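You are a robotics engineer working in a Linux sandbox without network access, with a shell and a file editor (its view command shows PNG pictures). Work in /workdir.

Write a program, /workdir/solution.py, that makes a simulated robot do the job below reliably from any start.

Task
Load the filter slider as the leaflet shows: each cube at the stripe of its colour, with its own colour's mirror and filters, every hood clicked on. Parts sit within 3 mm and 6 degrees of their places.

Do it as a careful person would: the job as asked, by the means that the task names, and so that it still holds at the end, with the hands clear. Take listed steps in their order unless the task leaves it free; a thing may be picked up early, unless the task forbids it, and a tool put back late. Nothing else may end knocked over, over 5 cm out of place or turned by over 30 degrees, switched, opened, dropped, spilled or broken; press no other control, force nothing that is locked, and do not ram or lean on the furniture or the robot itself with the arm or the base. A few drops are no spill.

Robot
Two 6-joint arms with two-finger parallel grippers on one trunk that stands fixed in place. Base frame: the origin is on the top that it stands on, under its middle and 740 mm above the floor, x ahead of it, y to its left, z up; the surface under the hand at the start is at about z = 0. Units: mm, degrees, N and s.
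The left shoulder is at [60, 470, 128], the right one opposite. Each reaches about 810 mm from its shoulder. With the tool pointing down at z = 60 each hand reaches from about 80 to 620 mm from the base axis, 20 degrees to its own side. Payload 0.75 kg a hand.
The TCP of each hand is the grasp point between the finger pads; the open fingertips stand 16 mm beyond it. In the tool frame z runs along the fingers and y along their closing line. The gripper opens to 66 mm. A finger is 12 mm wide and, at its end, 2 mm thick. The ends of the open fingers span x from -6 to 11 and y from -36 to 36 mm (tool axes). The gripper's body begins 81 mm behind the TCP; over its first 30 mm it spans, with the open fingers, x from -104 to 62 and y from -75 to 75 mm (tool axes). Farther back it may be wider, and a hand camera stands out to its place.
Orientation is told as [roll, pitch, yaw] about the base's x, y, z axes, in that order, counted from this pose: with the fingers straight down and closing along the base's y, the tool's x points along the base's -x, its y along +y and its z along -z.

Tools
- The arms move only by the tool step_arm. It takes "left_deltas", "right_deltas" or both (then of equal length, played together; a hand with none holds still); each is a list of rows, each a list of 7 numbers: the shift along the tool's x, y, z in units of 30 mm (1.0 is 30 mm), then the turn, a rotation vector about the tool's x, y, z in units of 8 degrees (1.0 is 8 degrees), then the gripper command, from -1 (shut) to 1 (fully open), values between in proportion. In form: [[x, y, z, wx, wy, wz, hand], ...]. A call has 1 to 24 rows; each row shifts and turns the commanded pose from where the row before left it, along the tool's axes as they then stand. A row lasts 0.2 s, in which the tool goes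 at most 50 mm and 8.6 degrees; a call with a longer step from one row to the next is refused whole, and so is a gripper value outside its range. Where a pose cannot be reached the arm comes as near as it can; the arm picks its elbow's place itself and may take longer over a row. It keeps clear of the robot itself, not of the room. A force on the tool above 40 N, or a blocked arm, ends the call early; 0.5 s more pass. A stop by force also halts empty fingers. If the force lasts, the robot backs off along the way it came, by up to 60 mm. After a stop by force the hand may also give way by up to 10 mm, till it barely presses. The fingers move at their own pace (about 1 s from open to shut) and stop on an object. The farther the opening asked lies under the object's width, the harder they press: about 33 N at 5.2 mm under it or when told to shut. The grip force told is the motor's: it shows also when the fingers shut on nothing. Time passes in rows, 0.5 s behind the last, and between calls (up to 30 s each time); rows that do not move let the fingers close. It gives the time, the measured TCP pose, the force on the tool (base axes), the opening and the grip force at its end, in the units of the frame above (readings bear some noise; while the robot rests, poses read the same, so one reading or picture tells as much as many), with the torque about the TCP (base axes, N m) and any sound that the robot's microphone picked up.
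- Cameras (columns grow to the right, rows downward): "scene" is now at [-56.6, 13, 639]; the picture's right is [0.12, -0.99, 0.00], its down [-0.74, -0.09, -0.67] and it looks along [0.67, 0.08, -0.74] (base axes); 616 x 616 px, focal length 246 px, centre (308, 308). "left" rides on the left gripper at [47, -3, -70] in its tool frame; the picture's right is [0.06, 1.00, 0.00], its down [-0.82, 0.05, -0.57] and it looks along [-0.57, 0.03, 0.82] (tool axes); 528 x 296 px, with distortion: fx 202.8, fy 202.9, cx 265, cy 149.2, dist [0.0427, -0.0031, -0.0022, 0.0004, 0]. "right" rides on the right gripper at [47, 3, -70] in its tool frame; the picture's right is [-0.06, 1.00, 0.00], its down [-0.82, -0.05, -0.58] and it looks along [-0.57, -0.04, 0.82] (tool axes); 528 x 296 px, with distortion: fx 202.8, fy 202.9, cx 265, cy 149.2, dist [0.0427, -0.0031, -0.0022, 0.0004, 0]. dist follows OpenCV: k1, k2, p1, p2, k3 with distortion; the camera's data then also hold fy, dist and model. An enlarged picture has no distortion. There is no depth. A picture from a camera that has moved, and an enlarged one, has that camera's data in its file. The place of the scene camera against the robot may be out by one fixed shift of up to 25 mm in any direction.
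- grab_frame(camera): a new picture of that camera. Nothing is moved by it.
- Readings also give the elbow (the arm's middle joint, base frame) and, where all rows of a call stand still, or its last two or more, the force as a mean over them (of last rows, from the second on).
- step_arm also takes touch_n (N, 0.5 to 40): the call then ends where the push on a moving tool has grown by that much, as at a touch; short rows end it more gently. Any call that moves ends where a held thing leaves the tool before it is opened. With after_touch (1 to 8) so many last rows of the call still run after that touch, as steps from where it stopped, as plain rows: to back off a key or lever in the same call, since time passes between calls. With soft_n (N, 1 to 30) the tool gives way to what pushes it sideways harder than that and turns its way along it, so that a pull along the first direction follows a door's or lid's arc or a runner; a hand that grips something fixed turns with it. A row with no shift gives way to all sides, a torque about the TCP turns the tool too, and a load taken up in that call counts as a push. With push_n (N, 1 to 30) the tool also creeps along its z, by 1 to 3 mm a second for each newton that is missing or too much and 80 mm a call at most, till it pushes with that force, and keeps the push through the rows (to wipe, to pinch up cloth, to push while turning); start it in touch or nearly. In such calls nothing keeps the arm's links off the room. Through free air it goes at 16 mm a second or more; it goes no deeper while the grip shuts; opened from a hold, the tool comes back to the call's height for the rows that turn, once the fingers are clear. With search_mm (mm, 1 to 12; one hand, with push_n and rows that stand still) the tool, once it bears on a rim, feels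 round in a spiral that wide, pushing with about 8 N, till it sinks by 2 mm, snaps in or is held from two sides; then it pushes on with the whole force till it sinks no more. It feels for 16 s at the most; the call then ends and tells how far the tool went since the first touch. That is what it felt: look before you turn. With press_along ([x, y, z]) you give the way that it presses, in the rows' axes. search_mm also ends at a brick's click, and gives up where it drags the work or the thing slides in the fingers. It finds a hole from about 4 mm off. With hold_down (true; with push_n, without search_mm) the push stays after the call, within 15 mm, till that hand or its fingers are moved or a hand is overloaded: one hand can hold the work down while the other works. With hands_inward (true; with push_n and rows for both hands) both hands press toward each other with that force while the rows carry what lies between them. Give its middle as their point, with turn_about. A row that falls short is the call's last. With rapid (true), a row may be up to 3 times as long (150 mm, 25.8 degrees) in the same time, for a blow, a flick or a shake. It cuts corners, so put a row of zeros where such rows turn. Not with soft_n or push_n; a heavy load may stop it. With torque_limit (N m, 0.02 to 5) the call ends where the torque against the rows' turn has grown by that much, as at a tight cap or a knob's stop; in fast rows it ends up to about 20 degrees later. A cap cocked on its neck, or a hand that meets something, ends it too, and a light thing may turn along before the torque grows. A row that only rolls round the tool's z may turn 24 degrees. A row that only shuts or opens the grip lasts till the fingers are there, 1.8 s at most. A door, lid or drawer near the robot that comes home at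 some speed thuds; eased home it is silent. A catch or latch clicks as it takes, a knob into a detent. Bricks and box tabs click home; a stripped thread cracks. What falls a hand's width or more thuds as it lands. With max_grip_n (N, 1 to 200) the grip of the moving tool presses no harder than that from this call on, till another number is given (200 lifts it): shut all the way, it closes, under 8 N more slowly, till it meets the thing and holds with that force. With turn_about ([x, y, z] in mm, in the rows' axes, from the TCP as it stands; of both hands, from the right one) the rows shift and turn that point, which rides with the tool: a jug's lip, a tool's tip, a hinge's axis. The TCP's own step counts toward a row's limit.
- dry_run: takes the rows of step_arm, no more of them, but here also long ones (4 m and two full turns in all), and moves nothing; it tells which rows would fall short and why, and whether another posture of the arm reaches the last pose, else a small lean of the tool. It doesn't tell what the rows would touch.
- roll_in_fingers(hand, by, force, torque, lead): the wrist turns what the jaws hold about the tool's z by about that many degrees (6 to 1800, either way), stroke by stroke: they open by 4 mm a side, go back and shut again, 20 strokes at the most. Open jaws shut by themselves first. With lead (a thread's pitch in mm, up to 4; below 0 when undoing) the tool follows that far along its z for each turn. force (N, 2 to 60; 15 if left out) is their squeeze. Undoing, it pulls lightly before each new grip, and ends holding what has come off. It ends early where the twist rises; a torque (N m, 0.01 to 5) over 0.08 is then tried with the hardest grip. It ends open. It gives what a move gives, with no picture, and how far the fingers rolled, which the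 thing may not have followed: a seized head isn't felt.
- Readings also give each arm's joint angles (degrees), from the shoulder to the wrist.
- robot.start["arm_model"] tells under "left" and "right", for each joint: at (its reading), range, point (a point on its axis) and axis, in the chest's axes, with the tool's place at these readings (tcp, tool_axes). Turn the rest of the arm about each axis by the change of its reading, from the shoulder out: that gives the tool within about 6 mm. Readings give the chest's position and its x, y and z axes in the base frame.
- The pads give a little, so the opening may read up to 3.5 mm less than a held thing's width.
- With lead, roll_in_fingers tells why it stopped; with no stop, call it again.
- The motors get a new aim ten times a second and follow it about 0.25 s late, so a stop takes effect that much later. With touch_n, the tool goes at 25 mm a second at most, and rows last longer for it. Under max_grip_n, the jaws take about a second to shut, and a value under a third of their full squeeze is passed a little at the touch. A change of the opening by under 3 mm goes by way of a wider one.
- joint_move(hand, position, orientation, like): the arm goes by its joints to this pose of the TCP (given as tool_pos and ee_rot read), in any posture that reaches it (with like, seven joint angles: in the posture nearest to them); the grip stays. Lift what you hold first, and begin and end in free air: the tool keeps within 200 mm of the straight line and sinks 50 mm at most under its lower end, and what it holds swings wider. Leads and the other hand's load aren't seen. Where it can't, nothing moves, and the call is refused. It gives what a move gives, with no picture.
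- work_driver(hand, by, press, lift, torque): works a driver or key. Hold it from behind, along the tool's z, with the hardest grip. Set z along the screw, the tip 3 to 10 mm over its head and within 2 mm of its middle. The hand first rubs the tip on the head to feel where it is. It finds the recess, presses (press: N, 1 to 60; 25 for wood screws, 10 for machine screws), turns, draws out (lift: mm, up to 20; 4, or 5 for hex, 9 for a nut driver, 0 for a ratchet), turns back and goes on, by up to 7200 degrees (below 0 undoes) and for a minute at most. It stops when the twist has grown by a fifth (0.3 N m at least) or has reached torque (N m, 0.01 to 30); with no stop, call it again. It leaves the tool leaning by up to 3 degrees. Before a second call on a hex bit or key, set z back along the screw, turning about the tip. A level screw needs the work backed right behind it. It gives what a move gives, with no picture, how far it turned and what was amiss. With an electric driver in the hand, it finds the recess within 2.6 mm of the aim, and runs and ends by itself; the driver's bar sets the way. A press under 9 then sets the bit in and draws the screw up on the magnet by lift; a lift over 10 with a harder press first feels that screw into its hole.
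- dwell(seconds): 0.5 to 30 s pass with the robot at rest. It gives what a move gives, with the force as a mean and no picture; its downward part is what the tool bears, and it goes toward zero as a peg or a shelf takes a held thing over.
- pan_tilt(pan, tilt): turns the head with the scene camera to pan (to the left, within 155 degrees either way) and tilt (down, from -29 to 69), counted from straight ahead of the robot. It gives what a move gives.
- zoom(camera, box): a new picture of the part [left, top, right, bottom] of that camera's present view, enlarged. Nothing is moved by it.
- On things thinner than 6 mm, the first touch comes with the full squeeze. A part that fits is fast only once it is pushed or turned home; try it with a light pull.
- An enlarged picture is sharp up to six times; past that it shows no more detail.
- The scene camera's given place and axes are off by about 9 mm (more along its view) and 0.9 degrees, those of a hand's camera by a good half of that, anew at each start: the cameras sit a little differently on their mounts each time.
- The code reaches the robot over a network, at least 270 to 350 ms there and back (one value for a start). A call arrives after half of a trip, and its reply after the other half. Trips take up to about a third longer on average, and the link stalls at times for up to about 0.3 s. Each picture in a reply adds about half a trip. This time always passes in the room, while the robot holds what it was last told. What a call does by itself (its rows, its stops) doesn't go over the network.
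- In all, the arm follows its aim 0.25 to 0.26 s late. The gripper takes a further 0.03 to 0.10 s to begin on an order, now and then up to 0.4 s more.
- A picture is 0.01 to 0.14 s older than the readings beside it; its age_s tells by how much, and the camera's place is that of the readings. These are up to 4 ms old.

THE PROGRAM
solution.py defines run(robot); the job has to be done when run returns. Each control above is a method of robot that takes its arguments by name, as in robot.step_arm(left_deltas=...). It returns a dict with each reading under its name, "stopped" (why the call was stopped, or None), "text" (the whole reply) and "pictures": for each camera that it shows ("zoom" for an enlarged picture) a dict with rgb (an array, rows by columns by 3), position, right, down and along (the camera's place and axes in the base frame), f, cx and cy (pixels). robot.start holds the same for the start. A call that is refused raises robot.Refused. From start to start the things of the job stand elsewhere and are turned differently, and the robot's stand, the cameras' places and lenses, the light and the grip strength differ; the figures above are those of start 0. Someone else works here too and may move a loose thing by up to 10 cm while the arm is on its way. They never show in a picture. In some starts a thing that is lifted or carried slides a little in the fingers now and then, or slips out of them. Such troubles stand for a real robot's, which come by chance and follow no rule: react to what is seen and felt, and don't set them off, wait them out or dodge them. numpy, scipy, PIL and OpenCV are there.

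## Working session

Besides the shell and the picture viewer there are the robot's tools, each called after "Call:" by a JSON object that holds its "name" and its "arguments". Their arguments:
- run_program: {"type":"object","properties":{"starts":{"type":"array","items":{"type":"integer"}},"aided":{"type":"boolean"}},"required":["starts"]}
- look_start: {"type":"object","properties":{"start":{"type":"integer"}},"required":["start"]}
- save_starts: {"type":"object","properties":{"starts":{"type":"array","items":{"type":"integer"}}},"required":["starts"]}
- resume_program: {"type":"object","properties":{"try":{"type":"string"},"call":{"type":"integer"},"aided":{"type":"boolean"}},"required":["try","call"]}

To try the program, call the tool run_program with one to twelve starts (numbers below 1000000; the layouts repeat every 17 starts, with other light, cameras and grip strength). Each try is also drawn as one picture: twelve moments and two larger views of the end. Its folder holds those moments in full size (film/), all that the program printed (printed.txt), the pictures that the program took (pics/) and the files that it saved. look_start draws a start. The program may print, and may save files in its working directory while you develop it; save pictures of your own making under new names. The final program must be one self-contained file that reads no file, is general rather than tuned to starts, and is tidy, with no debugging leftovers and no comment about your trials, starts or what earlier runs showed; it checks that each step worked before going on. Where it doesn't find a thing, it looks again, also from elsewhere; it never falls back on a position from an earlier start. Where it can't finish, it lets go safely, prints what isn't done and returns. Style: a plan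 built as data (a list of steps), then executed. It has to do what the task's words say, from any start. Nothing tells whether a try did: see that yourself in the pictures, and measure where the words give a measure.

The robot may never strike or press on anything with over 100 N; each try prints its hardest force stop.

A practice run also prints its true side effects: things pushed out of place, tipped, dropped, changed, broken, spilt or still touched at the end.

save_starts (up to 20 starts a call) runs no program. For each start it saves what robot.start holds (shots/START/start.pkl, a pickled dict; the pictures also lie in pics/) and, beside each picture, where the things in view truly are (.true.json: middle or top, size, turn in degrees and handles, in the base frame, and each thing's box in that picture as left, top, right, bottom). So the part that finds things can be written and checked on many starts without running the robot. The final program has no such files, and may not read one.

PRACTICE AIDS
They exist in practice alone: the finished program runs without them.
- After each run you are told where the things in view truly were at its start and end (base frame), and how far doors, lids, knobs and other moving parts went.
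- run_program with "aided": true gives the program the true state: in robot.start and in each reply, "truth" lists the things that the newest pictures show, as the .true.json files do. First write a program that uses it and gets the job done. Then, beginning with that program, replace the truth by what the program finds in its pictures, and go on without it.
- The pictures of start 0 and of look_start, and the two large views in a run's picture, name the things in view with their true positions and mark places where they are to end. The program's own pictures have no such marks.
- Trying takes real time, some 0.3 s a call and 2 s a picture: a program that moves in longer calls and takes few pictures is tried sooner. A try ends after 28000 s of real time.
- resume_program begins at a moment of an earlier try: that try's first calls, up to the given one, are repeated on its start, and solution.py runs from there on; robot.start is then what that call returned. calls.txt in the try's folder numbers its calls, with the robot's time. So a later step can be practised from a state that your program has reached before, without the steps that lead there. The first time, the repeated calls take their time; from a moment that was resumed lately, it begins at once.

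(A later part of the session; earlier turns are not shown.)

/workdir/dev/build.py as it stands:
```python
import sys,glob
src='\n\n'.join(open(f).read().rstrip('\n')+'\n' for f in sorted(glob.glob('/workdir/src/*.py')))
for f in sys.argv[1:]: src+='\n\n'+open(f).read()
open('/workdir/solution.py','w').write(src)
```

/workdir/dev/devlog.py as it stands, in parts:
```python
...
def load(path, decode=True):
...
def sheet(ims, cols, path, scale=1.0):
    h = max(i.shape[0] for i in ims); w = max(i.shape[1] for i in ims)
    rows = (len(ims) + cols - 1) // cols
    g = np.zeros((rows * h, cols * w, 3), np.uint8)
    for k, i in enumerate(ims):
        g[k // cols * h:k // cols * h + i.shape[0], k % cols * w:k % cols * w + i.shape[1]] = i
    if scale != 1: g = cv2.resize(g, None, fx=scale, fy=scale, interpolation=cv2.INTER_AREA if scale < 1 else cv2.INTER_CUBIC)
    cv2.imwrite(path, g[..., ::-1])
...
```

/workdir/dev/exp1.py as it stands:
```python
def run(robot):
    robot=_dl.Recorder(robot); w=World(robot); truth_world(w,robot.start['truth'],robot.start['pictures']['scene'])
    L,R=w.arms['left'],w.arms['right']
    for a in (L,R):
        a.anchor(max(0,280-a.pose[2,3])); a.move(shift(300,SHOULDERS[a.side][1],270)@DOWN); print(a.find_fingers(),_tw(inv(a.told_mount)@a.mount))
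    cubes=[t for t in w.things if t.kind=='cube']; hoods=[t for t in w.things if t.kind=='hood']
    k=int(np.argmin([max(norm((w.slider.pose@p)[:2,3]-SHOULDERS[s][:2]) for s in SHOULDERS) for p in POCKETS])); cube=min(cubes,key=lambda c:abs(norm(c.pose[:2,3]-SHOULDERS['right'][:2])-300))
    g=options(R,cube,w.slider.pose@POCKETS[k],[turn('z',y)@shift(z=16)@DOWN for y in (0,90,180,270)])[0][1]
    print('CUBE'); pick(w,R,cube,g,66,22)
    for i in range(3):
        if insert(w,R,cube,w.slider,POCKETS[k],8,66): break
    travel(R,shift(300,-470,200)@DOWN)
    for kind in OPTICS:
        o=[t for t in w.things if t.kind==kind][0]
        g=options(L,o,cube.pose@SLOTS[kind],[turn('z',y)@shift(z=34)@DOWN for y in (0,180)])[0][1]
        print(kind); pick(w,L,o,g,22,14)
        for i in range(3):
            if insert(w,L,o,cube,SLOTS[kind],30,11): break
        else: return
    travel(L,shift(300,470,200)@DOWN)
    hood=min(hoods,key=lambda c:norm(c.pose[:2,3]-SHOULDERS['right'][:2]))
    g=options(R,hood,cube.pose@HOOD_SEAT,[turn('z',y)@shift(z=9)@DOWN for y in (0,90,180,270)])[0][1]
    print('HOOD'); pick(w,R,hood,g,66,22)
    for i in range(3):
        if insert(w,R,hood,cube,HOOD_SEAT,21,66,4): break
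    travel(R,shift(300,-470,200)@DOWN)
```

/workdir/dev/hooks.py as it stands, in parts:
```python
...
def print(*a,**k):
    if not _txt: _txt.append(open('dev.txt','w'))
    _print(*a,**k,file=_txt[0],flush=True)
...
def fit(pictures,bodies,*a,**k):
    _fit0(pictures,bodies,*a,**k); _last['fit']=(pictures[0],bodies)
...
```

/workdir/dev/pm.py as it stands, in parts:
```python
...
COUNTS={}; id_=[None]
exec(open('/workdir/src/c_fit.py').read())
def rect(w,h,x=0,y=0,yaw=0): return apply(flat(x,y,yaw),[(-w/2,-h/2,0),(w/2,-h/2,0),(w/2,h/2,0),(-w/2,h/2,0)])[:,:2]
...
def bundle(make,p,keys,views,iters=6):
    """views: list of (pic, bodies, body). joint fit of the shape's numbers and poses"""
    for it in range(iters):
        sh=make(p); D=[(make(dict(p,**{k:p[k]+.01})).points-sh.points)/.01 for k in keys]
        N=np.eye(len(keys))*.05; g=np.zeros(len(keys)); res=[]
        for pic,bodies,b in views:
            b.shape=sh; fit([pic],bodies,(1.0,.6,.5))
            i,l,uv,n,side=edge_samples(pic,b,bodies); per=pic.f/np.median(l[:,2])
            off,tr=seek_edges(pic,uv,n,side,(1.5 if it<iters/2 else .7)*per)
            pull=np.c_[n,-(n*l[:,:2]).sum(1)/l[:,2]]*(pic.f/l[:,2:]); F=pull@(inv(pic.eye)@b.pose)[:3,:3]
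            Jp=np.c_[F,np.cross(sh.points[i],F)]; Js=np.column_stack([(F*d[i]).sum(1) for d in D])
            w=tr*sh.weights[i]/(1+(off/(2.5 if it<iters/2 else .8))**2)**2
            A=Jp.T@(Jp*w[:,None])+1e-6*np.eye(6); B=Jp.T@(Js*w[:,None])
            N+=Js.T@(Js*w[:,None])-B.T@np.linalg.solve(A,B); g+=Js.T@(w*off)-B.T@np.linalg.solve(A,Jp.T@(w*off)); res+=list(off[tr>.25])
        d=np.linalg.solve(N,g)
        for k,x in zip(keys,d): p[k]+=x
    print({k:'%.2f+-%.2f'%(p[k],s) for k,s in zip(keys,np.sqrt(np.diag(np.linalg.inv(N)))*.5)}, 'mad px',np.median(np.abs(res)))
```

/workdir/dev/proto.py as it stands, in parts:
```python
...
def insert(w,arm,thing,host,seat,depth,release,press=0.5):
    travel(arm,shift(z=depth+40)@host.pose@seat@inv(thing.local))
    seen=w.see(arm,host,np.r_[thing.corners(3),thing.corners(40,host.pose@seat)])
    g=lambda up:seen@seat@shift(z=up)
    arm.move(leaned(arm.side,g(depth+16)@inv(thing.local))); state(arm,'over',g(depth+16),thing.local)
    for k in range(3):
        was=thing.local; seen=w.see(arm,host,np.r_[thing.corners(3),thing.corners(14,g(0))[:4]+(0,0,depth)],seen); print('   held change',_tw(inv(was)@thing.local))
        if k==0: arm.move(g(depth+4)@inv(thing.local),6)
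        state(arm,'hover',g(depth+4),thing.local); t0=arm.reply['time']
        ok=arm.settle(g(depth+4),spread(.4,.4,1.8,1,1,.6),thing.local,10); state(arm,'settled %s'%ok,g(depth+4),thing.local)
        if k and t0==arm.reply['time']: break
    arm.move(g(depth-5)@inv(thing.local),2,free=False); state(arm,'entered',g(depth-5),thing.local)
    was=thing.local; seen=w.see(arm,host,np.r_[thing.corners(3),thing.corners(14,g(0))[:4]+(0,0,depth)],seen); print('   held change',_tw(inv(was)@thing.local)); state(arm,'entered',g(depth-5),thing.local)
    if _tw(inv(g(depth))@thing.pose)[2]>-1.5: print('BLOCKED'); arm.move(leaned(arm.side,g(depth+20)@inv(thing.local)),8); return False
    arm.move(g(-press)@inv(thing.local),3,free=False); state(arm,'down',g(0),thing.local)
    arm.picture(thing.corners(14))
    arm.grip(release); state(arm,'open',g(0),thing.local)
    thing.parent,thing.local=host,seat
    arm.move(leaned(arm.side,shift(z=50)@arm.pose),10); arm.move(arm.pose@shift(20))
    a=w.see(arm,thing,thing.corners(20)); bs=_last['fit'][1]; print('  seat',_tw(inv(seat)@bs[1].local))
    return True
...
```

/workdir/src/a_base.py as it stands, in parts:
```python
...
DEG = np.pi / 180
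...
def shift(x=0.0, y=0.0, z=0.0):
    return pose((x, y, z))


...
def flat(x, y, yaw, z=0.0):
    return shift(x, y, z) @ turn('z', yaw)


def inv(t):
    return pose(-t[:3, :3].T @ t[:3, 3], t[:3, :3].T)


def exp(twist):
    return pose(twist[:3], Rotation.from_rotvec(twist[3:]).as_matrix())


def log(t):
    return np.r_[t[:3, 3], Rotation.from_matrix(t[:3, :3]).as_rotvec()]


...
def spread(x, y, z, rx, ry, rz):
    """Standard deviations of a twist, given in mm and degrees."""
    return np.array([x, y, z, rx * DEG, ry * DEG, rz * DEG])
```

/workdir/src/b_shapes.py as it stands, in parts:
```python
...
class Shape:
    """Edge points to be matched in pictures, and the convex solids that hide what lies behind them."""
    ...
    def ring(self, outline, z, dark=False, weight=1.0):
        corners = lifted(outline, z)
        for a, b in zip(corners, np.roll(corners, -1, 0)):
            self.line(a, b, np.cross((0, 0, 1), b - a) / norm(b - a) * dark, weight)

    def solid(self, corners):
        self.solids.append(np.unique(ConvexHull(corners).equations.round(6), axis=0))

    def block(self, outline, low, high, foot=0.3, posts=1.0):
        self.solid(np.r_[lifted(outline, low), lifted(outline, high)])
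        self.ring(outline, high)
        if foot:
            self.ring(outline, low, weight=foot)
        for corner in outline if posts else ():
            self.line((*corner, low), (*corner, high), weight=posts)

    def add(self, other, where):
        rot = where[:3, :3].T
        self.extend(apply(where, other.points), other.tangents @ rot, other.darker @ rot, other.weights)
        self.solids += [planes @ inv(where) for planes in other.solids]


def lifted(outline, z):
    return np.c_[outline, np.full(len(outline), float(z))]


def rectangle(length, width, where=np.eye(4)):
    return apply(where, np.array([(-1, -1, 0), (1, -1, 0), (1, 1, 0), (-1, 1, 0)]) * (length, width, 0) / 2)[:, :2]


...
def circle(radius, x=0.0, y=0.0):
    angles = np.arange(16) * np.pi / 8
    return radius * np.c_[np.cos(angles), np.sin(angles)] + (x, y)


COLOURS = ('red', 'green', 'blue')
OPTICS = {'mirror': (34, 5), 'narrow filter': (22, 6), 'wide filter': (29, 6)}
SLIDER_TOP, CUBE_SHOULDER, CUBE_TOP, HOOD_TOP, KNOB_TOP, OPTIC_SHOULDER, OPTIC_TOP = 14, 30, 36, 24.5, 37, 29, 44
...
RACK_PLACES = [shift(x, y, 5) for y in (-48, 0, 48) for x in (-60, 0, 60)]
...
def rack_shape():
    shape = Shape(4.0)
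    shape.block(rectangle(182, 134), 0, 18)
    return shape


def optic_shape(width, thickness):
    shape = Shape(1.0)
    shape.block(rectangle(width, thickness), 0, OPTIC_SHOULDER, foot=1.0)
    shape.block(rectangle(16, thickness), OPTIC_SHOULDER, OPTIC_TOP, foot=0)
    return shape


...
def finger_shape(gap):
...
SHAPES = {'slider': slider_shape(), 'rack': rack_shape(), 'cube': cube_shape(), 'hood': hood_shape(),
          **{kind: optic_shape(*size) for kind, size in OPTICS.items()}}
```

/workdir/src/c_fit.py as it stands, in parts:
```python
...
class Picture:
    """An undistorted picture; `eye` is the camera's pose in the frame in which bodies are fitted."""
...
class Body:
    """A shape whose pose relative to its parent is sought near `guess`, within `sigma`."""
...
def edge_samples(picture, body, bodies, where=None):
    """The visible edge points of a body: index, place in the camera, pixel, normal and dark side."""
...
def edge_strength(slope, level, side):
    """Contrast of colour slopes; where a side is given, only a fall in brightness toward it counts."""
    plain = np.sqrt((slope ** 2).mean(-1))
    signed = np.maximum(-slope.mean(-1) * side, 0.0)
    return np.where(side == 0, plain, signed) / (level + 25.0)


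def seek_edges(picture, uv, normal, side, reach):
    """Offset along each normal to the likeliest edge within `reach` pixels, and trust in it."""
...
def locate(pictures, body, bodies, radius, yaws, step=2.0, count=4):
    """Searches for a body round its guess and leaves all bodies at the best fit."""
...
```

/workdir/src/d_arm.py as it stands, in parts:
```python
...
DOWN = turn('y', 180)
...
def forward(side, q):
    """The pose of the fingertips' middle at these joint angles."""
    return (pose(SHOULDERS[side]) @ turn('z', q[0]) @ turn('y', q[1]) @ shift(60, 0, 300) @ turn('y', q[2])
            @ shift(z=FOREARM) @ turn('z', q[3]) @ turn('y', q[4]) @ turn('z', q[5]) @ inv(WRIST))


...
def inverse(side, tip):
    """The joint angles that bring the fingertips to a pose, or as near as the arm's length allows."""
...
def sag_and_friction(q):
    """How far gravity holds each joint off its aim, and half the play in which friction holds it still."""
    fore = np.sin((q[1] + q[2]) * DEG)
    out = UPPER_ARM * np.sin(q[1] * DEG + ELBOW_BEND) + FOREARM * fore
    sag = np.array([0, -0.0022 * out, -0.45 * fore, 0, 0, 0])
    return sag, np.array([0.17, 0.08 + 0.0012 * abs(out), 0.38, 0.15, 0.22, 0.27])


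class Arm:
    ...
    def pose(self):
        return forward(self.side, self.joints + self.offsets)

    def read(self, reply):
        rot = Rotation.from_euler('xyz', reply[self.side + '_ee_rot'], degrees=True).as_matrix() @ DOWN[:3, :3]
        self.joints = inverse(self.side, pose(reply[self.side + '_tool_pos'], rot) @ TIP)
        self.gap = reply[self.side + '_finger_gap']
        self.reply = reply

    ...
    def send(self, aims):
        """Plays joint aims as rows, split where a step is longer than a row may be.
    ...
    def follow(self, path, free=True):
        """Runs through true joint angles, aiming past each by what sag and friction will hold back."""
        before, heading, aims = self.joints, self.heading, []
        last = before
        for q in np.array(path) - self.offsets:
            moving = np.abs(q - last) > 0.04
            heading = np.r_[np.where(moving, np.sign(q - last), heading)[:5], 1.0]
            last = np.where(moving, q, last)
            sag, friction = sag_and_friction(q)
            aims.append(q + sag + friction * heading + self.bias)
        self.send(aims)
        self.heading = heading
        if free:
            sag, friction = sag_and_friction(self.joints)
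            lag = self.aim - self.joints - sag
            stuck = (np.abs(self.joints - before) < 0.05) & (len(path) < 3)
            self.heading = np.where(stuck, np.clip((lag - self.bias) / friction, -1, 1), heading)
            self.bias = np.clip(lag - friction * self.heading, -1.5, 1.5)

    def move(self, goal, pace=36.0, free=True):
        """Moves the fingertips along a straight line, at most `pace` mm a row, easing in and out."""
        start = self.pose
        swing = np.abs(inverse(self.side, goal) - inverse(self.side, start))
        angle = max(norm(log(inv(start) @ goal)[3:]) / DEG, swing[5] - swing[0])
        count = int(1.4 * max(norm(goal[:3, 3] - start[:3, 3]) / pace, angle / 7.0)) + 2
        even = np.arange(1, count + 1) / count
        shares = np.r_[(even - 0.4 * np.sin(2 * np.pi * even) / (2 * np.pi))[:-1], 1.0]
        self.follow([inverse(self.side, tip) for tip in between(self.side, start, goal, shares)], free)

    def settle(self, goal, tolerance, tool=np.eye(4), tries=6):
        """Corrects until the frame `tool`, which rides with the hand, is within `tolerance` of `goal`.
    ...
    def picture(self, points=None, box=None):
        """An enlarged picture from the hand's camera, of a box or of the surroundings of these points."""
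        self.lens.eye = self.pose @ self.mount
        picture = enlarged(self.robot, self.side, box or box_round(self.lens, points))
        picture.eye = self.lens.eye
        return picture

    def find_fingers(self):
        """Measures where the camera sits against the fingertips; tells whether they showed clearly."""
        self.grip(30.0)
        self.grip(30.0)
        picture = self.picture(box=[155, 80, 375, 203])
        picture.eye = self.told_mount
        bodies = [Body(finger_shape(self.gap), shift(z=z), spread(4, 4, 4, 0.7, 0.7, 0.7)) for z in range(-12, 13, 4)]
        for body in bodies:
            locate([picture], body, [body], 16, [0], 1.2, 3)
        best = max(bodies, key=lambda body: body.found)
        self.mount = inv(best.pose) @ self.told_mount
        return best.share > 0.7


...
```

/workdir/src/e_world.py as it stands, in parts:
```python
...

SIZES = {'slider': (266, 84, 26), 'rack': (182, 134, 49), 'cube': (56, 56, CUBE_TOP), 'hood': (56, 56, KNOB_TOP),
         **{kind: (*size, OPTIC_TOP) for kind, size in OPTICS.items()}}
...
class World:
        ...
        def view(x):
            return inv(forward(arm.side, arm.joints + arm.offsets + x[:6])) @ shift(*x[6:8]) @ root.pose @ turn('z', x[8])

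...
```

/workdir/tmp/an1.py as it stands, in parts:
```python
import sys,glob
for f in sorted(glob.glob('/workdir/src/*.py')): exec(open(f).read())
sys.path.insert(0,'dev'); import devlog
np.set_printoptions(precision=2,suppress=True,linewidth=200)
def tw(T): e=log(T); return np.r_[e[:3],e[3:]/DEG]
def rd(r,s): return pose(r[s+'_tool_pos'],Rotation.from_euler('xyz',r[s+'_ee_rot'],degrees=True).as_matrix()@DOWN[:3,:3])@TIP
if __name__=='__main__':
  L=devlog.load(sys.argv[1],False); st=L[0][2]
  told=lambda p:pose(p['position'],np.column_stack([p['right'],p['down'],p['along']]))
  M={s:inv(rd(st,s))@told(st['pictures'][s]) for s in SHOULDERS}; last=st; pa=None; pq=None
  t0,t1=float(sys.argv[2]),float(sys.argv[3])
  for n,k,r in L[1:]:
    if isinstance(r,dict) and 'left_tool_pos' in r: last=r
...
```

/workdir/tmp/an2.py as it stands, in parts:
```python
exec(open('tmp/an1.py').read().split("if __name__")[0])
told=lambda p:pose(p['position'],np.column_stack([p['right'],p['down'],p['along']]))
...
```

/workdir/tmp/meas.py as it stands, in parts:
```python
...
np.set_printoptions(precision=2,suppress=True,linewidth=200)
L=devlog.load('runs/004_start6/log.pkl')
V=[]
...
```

View /workdir/tmp/a.png

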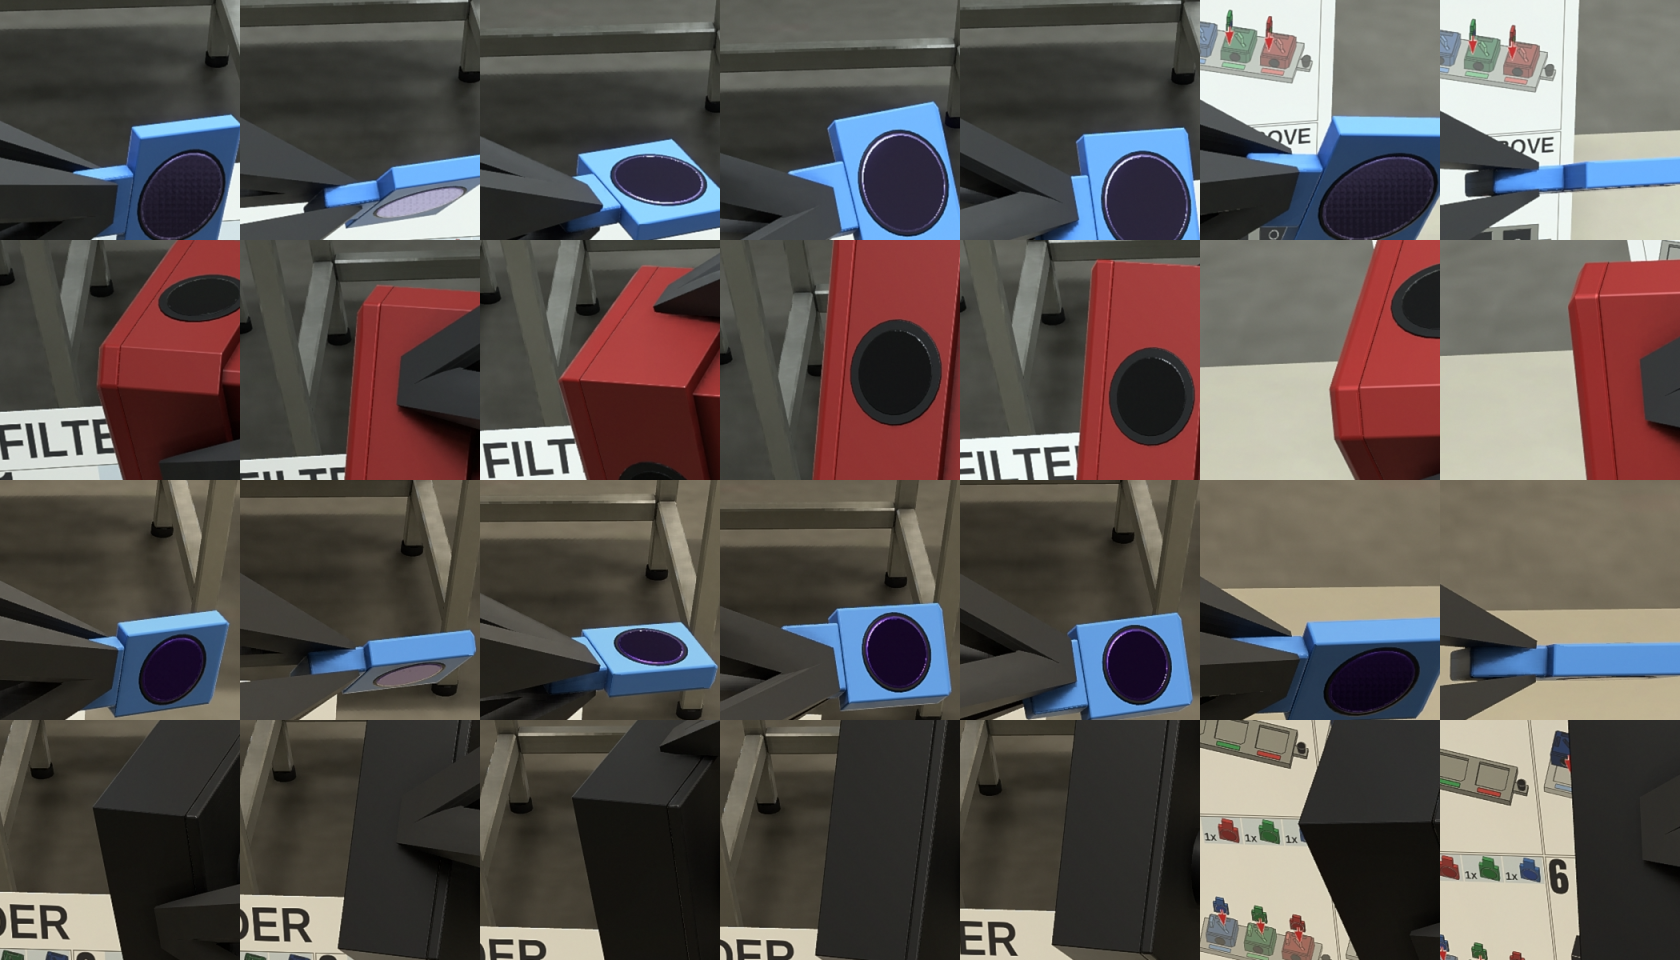

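```bash
cd /workdir; python - <<'E'
import sys; sys.path.insert(0,'dev'); import devlog
ims=[]
for s in (3,4):
    for n,k,r in devlog.load(f'runs/010_start{s}/log.pkl'):
        if n=='zoom' and k['camera']=='scene': ims.append(r['pictures']['zoom']['rgb'])
sel=[ims[3][270:480,240:480],ims[6][270:480,300:540],ims[17][270:480,240:480],ims[20][270:480,300:540]]
devlog.sheet(sel,2,'tmp/a.png',2.6)
E
```

```text
(no output)
```

View /workdir/tmp/a.png

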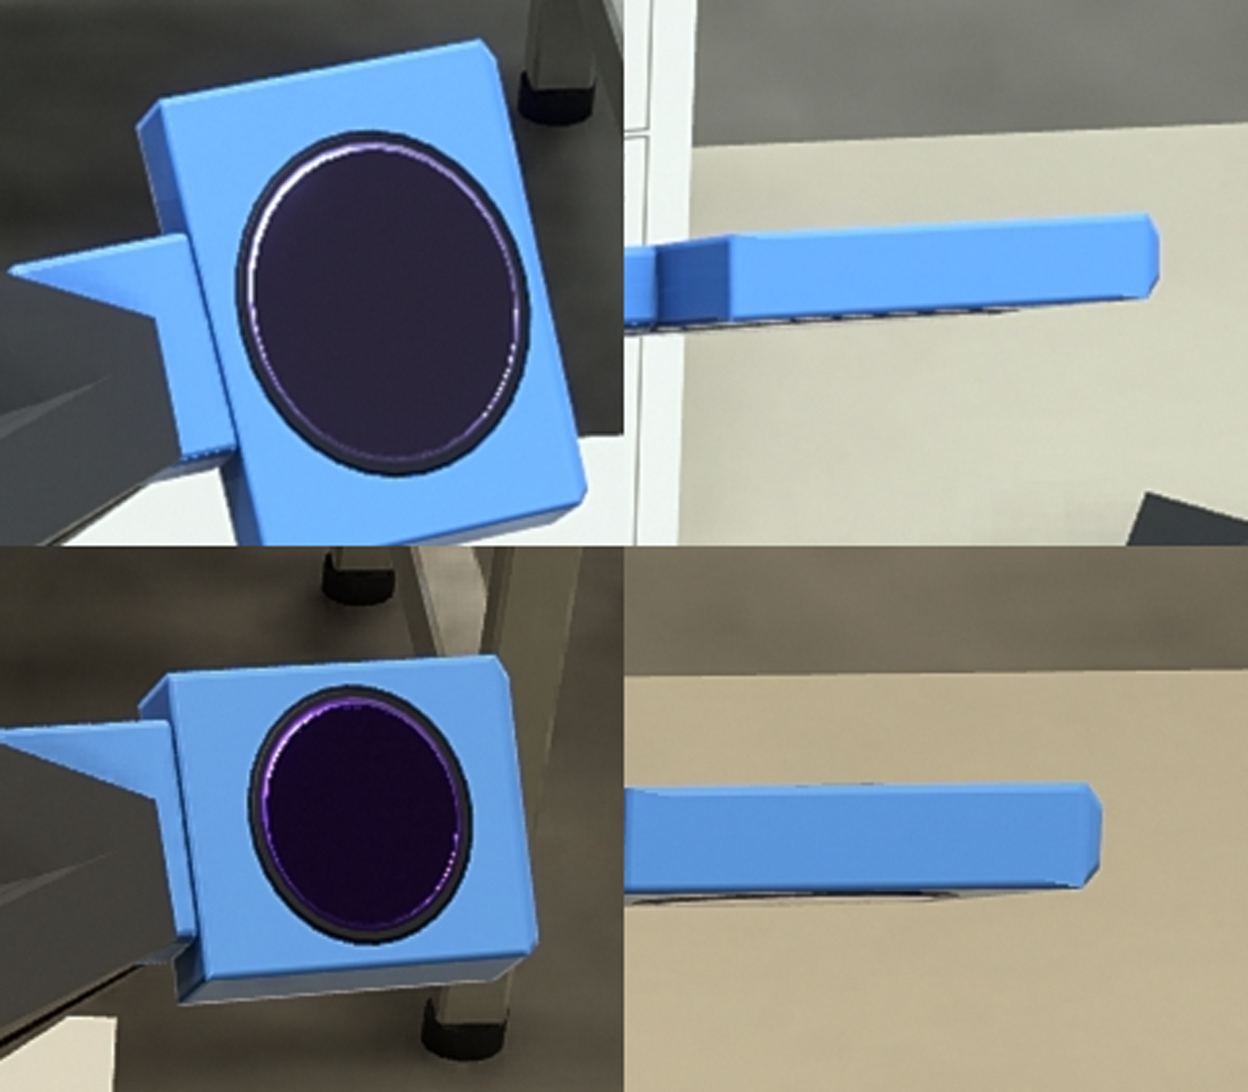

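```bash
cd /workdir; cat > tmp/meas3.py <<'E'
exec(open('tmp/an1.py').read().split("if __name__")[0])
import copy
def draw(pic,bodies,scale=2):
    im=cv2.resize(pic.rgb,None,fx=scale,fy=scale,interpolation=cv2.INTER_CUBIC)
    for b in bodies:
        if not b.matched: continue
        i,l,uv,n,side=edge_samples(pic,b,bodies)
        if not len(i): continue
        off,tr=seek_edges(pic,uv,n,side,3)
        for p,o,t in zip(uv,off,tr):
            cv2.circle(im,tuple(np.rint(((p+.5)*scale-.5)*16).astype(int)),14,(255,255,0) if t>.25 and abs(o)<1.1 else (255,0,255),-1,cv2.LINE_AA,4)
    return im
def bundle(make,p,keys,views,iters=8):
    for it in range(iters):
        sh=make(p); D=[]
        for k in keys:
            for e in (1e-4,-1e-4):
                o=make(dict(p,**{k:p[k]+e})).points
                if len(o)==len(sh.points): D.append((o-sh.points)/e); break
        N=np.eye(len(keys))*.05; g=np.zeros(len(keys)); res=[]
        for pic,bodies,b in views:
            b.shape=sh; fit([pic],bodies,(1.0,.6,.5))
            i,l,uv,n,side=edge_samples(pic,b,bodies)
            if len(i)<10: continue
            per=pic.f/np.median(l[:,2])
            off,tr=seek_edges(pic,uv,n,side,(1.5 if it<iters/2 else .7)*per)
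            pull=np.c_[n,-(n*l[:,:2]).sum(1)/l[:,2]]*(pic.f/l[:,2:]); F=pull@(inv(pic.eye)@b.pose)[:3,:3]
            Jp=np.c_[F,np.cross(sh.points[i],F)]; Js=np.column_stack([(F*d[i]).sum(1) for d in D])
            w=tr*sh.weights[i]/(1+(off/(2.5 if it<iters/2 else .8))**2)**2
            A=Jp.T@(Jp*w[:,None])+np.diag(b.sigma**-2.); B=Jp.T@(Js*w[:,None])
            N+=Js.T@(Js*w[:,None])-B.T@np.linalg.solve(A,B); g+=Js.T@(w*off)-B.T@np.linalg.solve(A,Jp.T@(w*off)); res+=list(off[tr>.25])
        d=np.linalg.solve(N,g)
        for k,x in zip(keys,d): p[k]+=x
    print({k:'%.2f+-%.2f'%(p[k],s) for k,s in zip(keys,np.sqrt(np.diag(np.linalg.inv(N)))*.5)}, 'mad px',np.median(np.abs(res)))
def optic(p,w,t):
    s=Shape(1.0); s.block(rectangle(w,t),p['c'],p['h'],foot=1); s.block(rectangle(p['tw'],t),p['h'],p['top'],foot=0)
    f=rectangle(w-2*p['ci'],t-2*p['ci']); s.ring(f,0); s.solid(np.r_[lifted(f,0),lifted(rectangle(w,t),p['c'])]); return s
if __name__=='__main__':
  ims=[]
  for st,kind in ((3,'mirror'),(4,'narrow filter')):
    V=[]; p=dict(c=1.3,ci=1.3,h=29.3,tw=16,top=44); make=lambda p:optic(p,*OPTICS[kind])
    for n,k,r in devlog.load(f'runs/010_start{st}/log.pkl'):
        if n=='note' and k['tag']=='send': d=k['data']
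        if n=='zoom' and k['camera']=='scene' and d['side']=='left':
            pic=Picture(r['pictures']['zoom']); pic.eye=pic.told; T=forward('left',d['after']+d['offsets'])
            G=T@inv(shift(z=34)@DOWN); view=pose(G[:3,3],pic.eye[:3,:3])
            best=None
            for dx in range(-16,17,4):
              for dy in range(-16,17,4):
                b=Body(make(p),view@shift(dx,dy)@inv(view)@G,spread(8,8,8,2,2,2)); f=Body(finger_shape(OPTICS[kind][1]),inv(G)@T,parent=b,matched=False)
                fit([pic],[b,f],(3,2,1,.6))
                if best is None or b.found>best[0].found: best=(b,f)
            b,f=best; b.guess=b.local; print(b.found,b.seen)
            if b.share>.5: V.append((pic,[b,f],b))
    bundle(make,p,['c','ci','h','tw','top'],V)
    ims+=[draw(v[0],v[1],2)[540:1000,460:1060] for v in V[2:6]]
  devlog.sheet(ims,4,'tmp/a.png',.7)
E
python tmp/meas3.py
```

```text
117.0 219.0
129.0 182.0
131.0 221.0
142.0 221.0
119.0 229.0
105.0 219.0
168.0 213.0
{'c': '0.02+-0.03', 'ci': '0.02+-0.02', 'h': '28.11+-0.08', 'tw': '16.24+-0.04', 'top': '43.18+-0.14'} mad px 0.1918328019730211
148.0 176.0
134.0 163.0
126.0 182.0
90.0 174.0
151.0 185.0
144.0 178.0
142.0 193.0
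{'c': '-0.01+-0.02', 'ci': '-0.02+-0.02', 'h': '27.32+-0.05', 'tw': '15.47+-0.04', 'top': '41.80+-0.11'} mad px 0.19249054976856475
```

View /workdir/tmp/a.png

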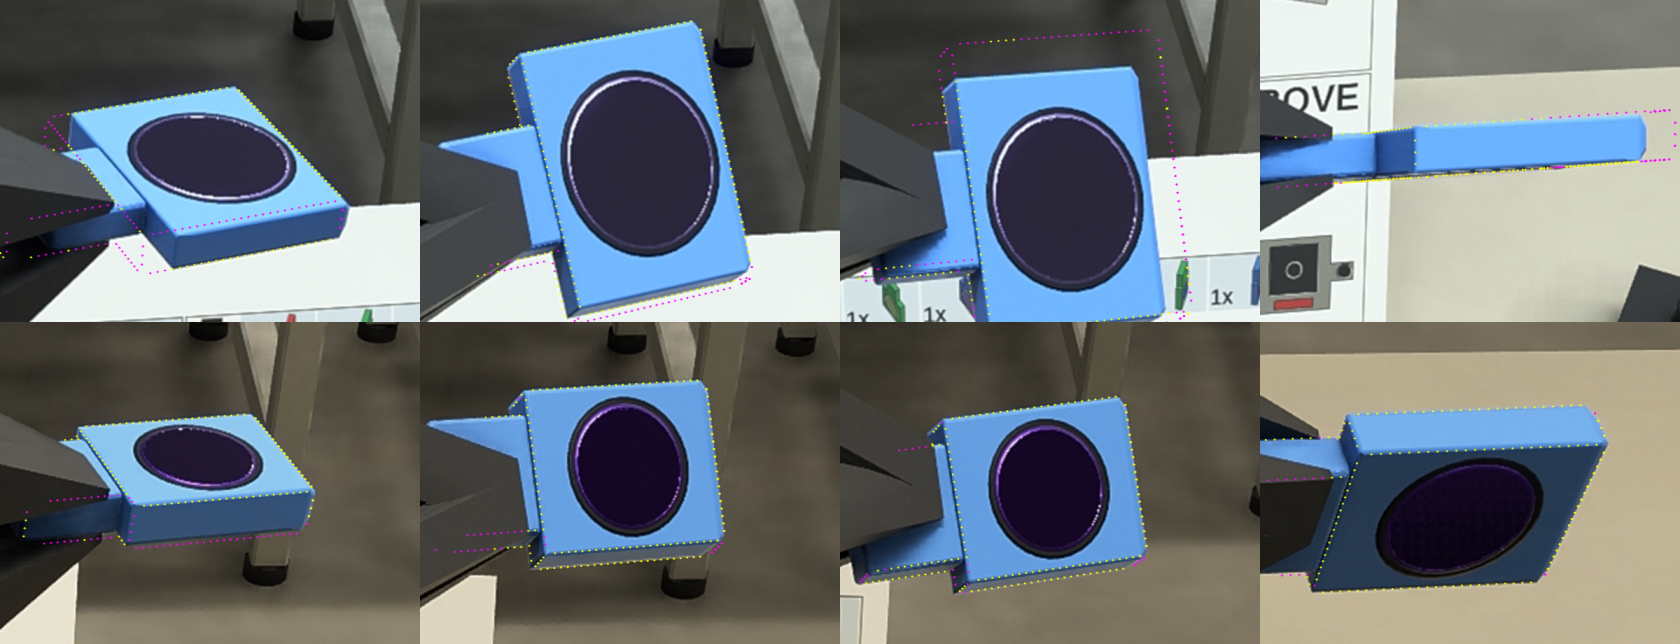

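```bash
cd /workdir; grep -l holder shots/*/pics/*.json | head -3; grep -ho '"name": "optics holder"[^}]*' shots/*/pics/*.json | head -2; python - <<'E'
s=open('src/b_shapes.py').read()
s=s.replace("shape.block(rectangle(width, thickness), 0, OPTIC_SHOULDER, foot=1.0)","shape.block(rectangle(width, thickness), 1.2, OPTIC_SHOULDER, foot=1.0)")
open('src/b_shapes.py','w').write(s)
s=open('src/c_fit.py').read()
s=s.replace('''    """Contrast of colour slopes; where a side is given, only a fall in brightness toward it counts."""
    plain = np.sqrt((slope ** 2).mean(-1))
    signed = np.maximum(-slope.mean(-1) * side, 0.0)
''','''    """Contrast of colour slopes; where a side is given, a fall in brightness toward it counts most."""
    plain = np.sqrt((slope ** 2).mean(-1))
    signed = np.maximum(-slope.mean(-1) * side, 0.2 * plain)
''')
open('src/c_fit.py','w').write(s)
s=open('src/d_arm.py').read()
s=s.replace("np.array([0.17, 0.08 + 0.0012 * abs(out), 0.38, 0.15, 0.22, 0.27])","np.array([0.1, 0.08 + 0.0012 * abs(out), 0.27, 0.04, 0.07, 0.02])")
a=s.index("        before, heading, aims = self.joints"); b=s.index("    def move(")
s=s[:a]+'''        heading, last, aims = self.heading, self.joints, []
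        for q in np.array(path) - self.offsets:
            moving = np.abs(q - last) > 0.04
            heading, last = np.where(moving, np.sign(q - last), heading), np.where(moving, q, last)
            sag, friction = sag_and_friction(q)
            aims.append(q + sag + friction * heading + self.bias)
        before = self.joints
        self.send(aims)
        self.heading = heading
        if free:
            short = q - self.joints
            held = (len(path) < 3) & (np.abs(self.joints - before) < np.maximum(0.5 * np.abs(q - before), 0.1))
            self.heading = np.where(held, np.clip(heading + short / friction, -1, 1), heading)
            self.bias = np.clip(self.bias + 0.7 * (short - friction * (self.heading - heading)), -1.5, 1.5)

'''+s[b:]
s=s.replace('''        bodies = [Body(finger_shape(self.gap), shift(z=z), spread(4, 4, 4, 0.7, 0.7, 0.7)) for z in range(-12, 13, 4)]
''','''        bodies = [Body(finger_shape(self.gap), pose(depth * picture.eye[:3, 2]), spread(4, 4, 4, 0.7, 0.7, 0.7))
                  for depth in range(-28, 29, 7)]
''').replace("locate([picture], body, [body], 16, [0], 1.2, 3)","locate([picture], body, [body], 22, [0], 1.4, 2)")
open('src/d_arm.py','w').write(s)
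s=open('dev/proto.py').read()
s=s.replace("ok=arm.settle(g(depth+4),spread(.4,.4,1.8,1,1,.6),thing.local,10)","ok=arm.settle(g(depth+4),spread(.6,.6,2.2,1,1,.8),thing.local,10)").replace("for k in range(3):","for k in range(2):")
open('dev/proto.py','w').write(s)
s=open('dev/exp1.py').read()
s=s.replace("POCKETS[k],8,66)","POCKETS[k],5,66)")
open('dev/exp1.py','w').write(s)
E
cat > tmp/meas4.py <<'E'
exec(open('tmp/meas3.py').read().split("if __name__")[0]) if False else None
src=open('tmp/meas3.py').read(); exec(src[:src.rindex("if __name__")])
import json
def rack(p): s=Shape(4); s.block(rectangle(p['L'],p['W']),0,p['H']); return s
p=dict(L=180,W=130,H=18); V=[]; ims=[]
L=devlog.load('runs/004_start6/log.pkl')
x=np.array([1.06,-0.63,0.48,-2.62,-0.16,2.48,1.26,-2.87,-2.57,-0.16,0.19,0.2])
kinds=['narrow filter','mirror','wide filter','mirror','wide filter','narrow filter','wide filter','narrow filter','mirror']
O=Shape()
for k,pl in zip(kinds,RACK_PLACES): O.add(SHAPES[k],pl)
for n,k,r in L:
    if n=='note': tag=k['data']
    if n=='dwell': last=r
    if n=='zoom' and tag[0]=='rack':
        pic=Picture(r['pictures']['zoom']); T=rd(last,'left'); tl=forward('left',inverse('left',T)+x[:6]); pic.eye=tl@inv(T)@pic.told@exp(x[6:12]*[1,1,1,DEG,DEG,DEG])
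        o=Body(O,flat(254,423,-93),spread(3,3,3,1,1,1)); f=Body(finger_shape(66),tl,matched=False,margin=3); b=Body(rack(p),np.eye(4),spread(.05,.05,.05,.02,.02,.02),o)
        b.matched=False; fit([pic],[o,b,f],(5,4,3,2,1,.6,.5)); b.matched=True; o.sigma=None
        V.append((pic,[o,b,f],b)); print(o.share)
bundle(rack,p,['L','W'],V)
E
python tmp/meas4.py; python dev/build.py dev/hooks.py dev/proto.py dev/exp1.py
```

```text
0.8383838383838383
0.8067047075606276
0.8844765342960289
0.9071428571428571
0.4719626168224299
0.9166666666666666
0.9202453987730062
0.8068669527896996
0.8733333333333333
0.8
{'L': '180.02+-0.05', 'W': '132.01+-0.04'} mad px 0.2575133639319457
```

```bash
cd /workdir; sed -i 's/rectangle(182, 134)/rectangle(180, 132)/' src/b_shapes.py; sed -i "s/(182, 134, 49)/(180, 132, 49)/" src/e_world.py; python dev/build.py dev/hooks.py dev/proto.py dev/exp1.py
```

```text
(no output)
```

Call:
{"name": "run_program", "arguments": {"starts": [2,3,11], "aided": true}}

```text
start 2: the program crashed; ended at 308 s after 175 calls; force stops 0; side effects: fs hood green is still touched; picture: runs/011_start2/film.png
truly, at the start (base frame, mm): filter slider middle [252.0, 0.0, 13.0], turned -178.0 degrees; filter cube middle [229.0, -263.0, 18.0], turned 156.0 degrees; mirror middle [185.0, 298.0, 27.0], turned -82.0 degrees; narrow filter middle [241.0, 246.0, 27.0], turned -82.0 degrees; wide filter middle [233.0, 305.0, 27.0], turned -82.0 degrees; filter cube middle [214.0, -427.0, 18.0], turned -68.0 degrees; mirror middle [289.0, 252.0, 27.0], turned -82.0 degrees; narrow filter middle [177.0, 358.0, 27.0], turned -82.0 degrees; wide filter middle [272.0, 371.0, 27.0], turned -82.0 degrees; filter cube middle [126.0, -153.0, 18.0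], turned -125.0 degrees; mirror middle [224.0, 364.0, 27.0], turned -82.0 degrees; narrow filter middle [280.0, 312.0, 27.0], turned -82.0 degrees; wide filter middle [194.0, 239.0, 27.0], turned -82.0 degrees; light hood middle [281.0, -172.0, 19.0], turned 4.0 degrees; light hood middle [351.0, -274.0, 19.0], turned -125.0 degrees; light hood middle [495.0, -340.0, 19.0], turned -88.0 degrees
truly, at the end (base frame, mm): filter slider middle [252.0, 0.0, 13.0], turned -178.0 degrees; filter cube middle [229.0, -263.0, 18.0], turned 156.0 degrees; filter cube middle [214.0, -427.0, 18.0], turned -68.0 degrees; mirror middle [289.0, 253.0, 27.0], turned -82.0 degrees; narrow filter middle [176.0, 358.0, 27.0], turned -82.0 degrees; wide filter middle [272.0, 371.0, 27.0], turned -82.0 degrees; filter cube middle [188.0, -8.0, 27.0], turned -178.0 degrees; mirror middle [224.0, 365.0, 27.0], turned -82.0 degrees; narrow filter middle [280.0, 312.0, 27.0], turned -82.0 degrees; wide filter middle [194.0, 239.0, 27.0], turned -82.0 degrees; light hood middle [281.0, -172.0, 19.0], turned 4.0 degrees; light hood middle [185.0, -6.0, 71.0], turned -179.0 degrees; light hood middle [495.0, -340.0, 19.0], turned -88.0 degrees; optics holder middle [233.0, 305.0, 9.0], turned -82.0 degrees; leaflet middle [518.0, -52.0, 133.0], turned -89.0 degrees
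Traceback (most recent call last):
  File "solution.py", line 946, in run
    if insert(w,R,hood,cube,HOOD_SEAT,21,66,4): break
       ~~~~~~^^^^^^^^^^^^^^^^^^^^^^^^^^^^^^^^^
  File "solution.py", line 905, in insert
    was=thing.local; seen=w.see(arm,host,np.r_[thing.corners(3),thing.corners(14,g(0))[:4]+(0,0,depth)],seen); print('   held change',_tw(inv(was)@thing.local)); state(arm,'entered',g(depth-5),thing.local)
                          ~~~~~^^^^^^^^^^^^^^^^^^^^^^^^^^^^^^^^^^^^^^^^^^^^^^^^^^^^^^^^^^^^^^^^^^^^^^^^^^^^^^
  File "solution.py", line 839, in f
    try: return f0(self,*a,**k)
                ~~^^^^^^^^^^^^^
  File "solution.py", line 799, in see
    raise Trouble(f'the {thing} does not show where it was expected')
<run_path>.Trouble: the cube does not show where it was expected

start 3: the program crashed; ended at 28 s after 15 calls; force stops 0; side effects: none; picture: runs/011_start3/film.png
truly, at the start (base frame, mm): filter slider middle [222.0, 9.0, 13.0], turned -60.0 degrees; filter cube middle [186.0, -336.0, 18.0], turned 15.0 degrees; mirror middle [280.0, 255.0, 27.0], turned -59.0 degrees; narrow filter middle [352.0, 228.0, 27.0], turned -59.0 degrees; wide filter middle [321.0, 280.0, 27.0], turned -59.0 degrees; filter cube middle [291.0, -384.0, 18.0], turned 156.0 degrees; mirror middle [393.0, 253.0, 27.0], turned -59.0 degrees; narrow filter middle [249.0, 307.0, 27.0], turned -59.0 degrees; wide filter middle [331.0, 356.0, 27.0], turned -59.0 degrees; filter cube middle [205.0, -190.0, 18.0], turned 179.0 degrees; mirror middle [290.0, 331.0, 27.0], turned -59.0 degrees; narrow filter middle [362.0, 304.0, 27.0], turned -59.0 degrees; wide filter middle [310.0, 204.0, 27.0], turned -59.0 degrees; light hood middle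 [415.0, -174.0, 19.0], turned -155.0 degrees; light hood middle [387.0, -318.0, 19.0], turned 124.0 degrees; light hood middle [518.0, -347.0, 19.0], turned -118.0 degrees
truly, at the end (base frame, mm): filter slider middle [222.0, 9.0, 13.0], turned -60.0 degrees; filter cube middle [186.0, -336.0, 18.0], turned 15.0 degrees; mirror middle [280.0, 255.0, 27.0], turned -59.0 degrees; narrow filter middle [352.0, 228.0, 27.0], turned -59.0 degrees; wide filter middle [321.0, 280.0, 27.0], turned -59.0 degrees; filter cube middle [291.0, -384.0, 18.0], turned 156.0 degrees; mirror middle [393.0, 253.0, 27.0], turned -59.0 degrees; narrow filter middle [249.0, 307.0, 27.0], turned -59.0 degrees; wide filter middle [331.0, 356.0, 27.0], turned -59.0 degrees; filter cube middle [211.0, -266.0, 18.0], turned 177.0 degrees; mirror middle [290.0, 331.0, 27.0], turned -59.0 degrees; narrow filter middle [362.0, 304.0, 27.0], turned -59.0 degrees; wide filter middle [310.0, 204.0, 27.0], turned -59.0 degrees; light hood middle [415.0, -174.0, 19.0], turned -155.0 degrees; light hood middle [387.0, -318.0, 19.0], turned 124.0 degrees; light hood middle [518.0, -347.0, 19.0], turned -118.0 degrees
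Traceback (most recent call last):
  File "solution.py", line 930, in run
    print('CUBE'); pick(w,R,cube,g,66,22)
                   ~~~~^^^^^^^^^^^^^^^^^^
  File "solution.py", line 882, in pick
    seen=w.see(arm,thing,thing.corners(8,seen),seen); print('  seen vs map',_tw(inv(thing.pose)@seen),'offsets',arm.offsets)
  File "solution.py", line 839, in f
    try: return f0(self,*a,**k)
                ~~^^^^^^^^^^^^^
  File "solution.py", line 799, in see
    raise Trouble(f'the {thing} does not show where it was expected')
<run_path>.Trouble: the cube does not show where it was expected

start 11: the program ran to its end; ended at 289 s after 164 calls; force stops 0; side effects: none; picture: runs/011_start11/film.png
truly, at the start (base frame, mm): filter slider middle [181.0, 6.0, 13.0], turned -96.0 degrees; filter cube middle [88.0, -318.0, 18.0], turned -15.0 degrees; mirror middle [149.0, 313.0, 27.0], turned -114.0 degrees; narrow filter middle [168.0, 238.0, 27.0], turned -114.0 degrees; wide filter middle [192.0, 293.0, 27.0], turned -114.0 degrees; filter cube middle [290.0, -403.0, 18.0], turned -64.0 degrees; mirror middle [211.0, 219.0, 27.0], turned -114.0 degrees; narrow filter middle [173.0, 367.0, 27.0], turned -114.0 degrees; wide filter middle [261.0, 328.0, 27.0], turned -114.0 degrees; filter cube middle [199.0, -238.0, 18.0], turned -148.0 degrees; mirror middle [217.0, 348.0, 27.0], turned -114.0 degrees; narrow filter middle [236.0, 273.0, 27.0], turned -114.0 degrees; wide filter middle [124.0, 258.0, 27.0], turned -114.0 degrees; light hood middle [302.0, -94.0, 19.0], turned -113.0 degrees; light hood middle [349.0, -226.0, 19.0], turned -152.0 degrees; light hood middle [477.0, -295.0, 19.0], turned 36.0 degrees
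truly, at the end (base frame, mm): filter slider middle [181.0, 6.0, 13.0], turned -96.0 degrees; filter cube middle [88.0, -318.0, 18.0], turned -15.0 degrees; filter cube middle [290.0, -403.0, 18.0], turned -64.0 degrees; mirror middle [211.0, 219.0, 27.0], turned -114.0 degrees; narrow filter middle [173.0, 367.0, 27.0], turned -114.0 degrees; wide filter middle [261.0, 328.0, 27.0], turned -114.0 degrees; filter cube middle [188.0, 18.0, 27.0], turned -96.0 degrees; mirror middle [217.0, 348.0, 27.0], turned -114.0 degrees; narrow filter middle [236.0, 273.0, 27.0], turned -114.0 degrees; wide filter middle [124.0, 258.0, 27.0], turned -114.0 degrees; light hood middle [302.0, -94.0, 19.0], turned -113.0 degrees; light hood middle [188.0, 18.0, 58.0], turned -96.0 degrees; light hood middle [477.0, -295.0, 19.0], turned 36.0 degrees; optics holder middle [192.0, 293.0, 9.0], turned -114.0 degrees; leaflet middle [476.0, 107.0, 133.0], turned -97.0 degrees
```

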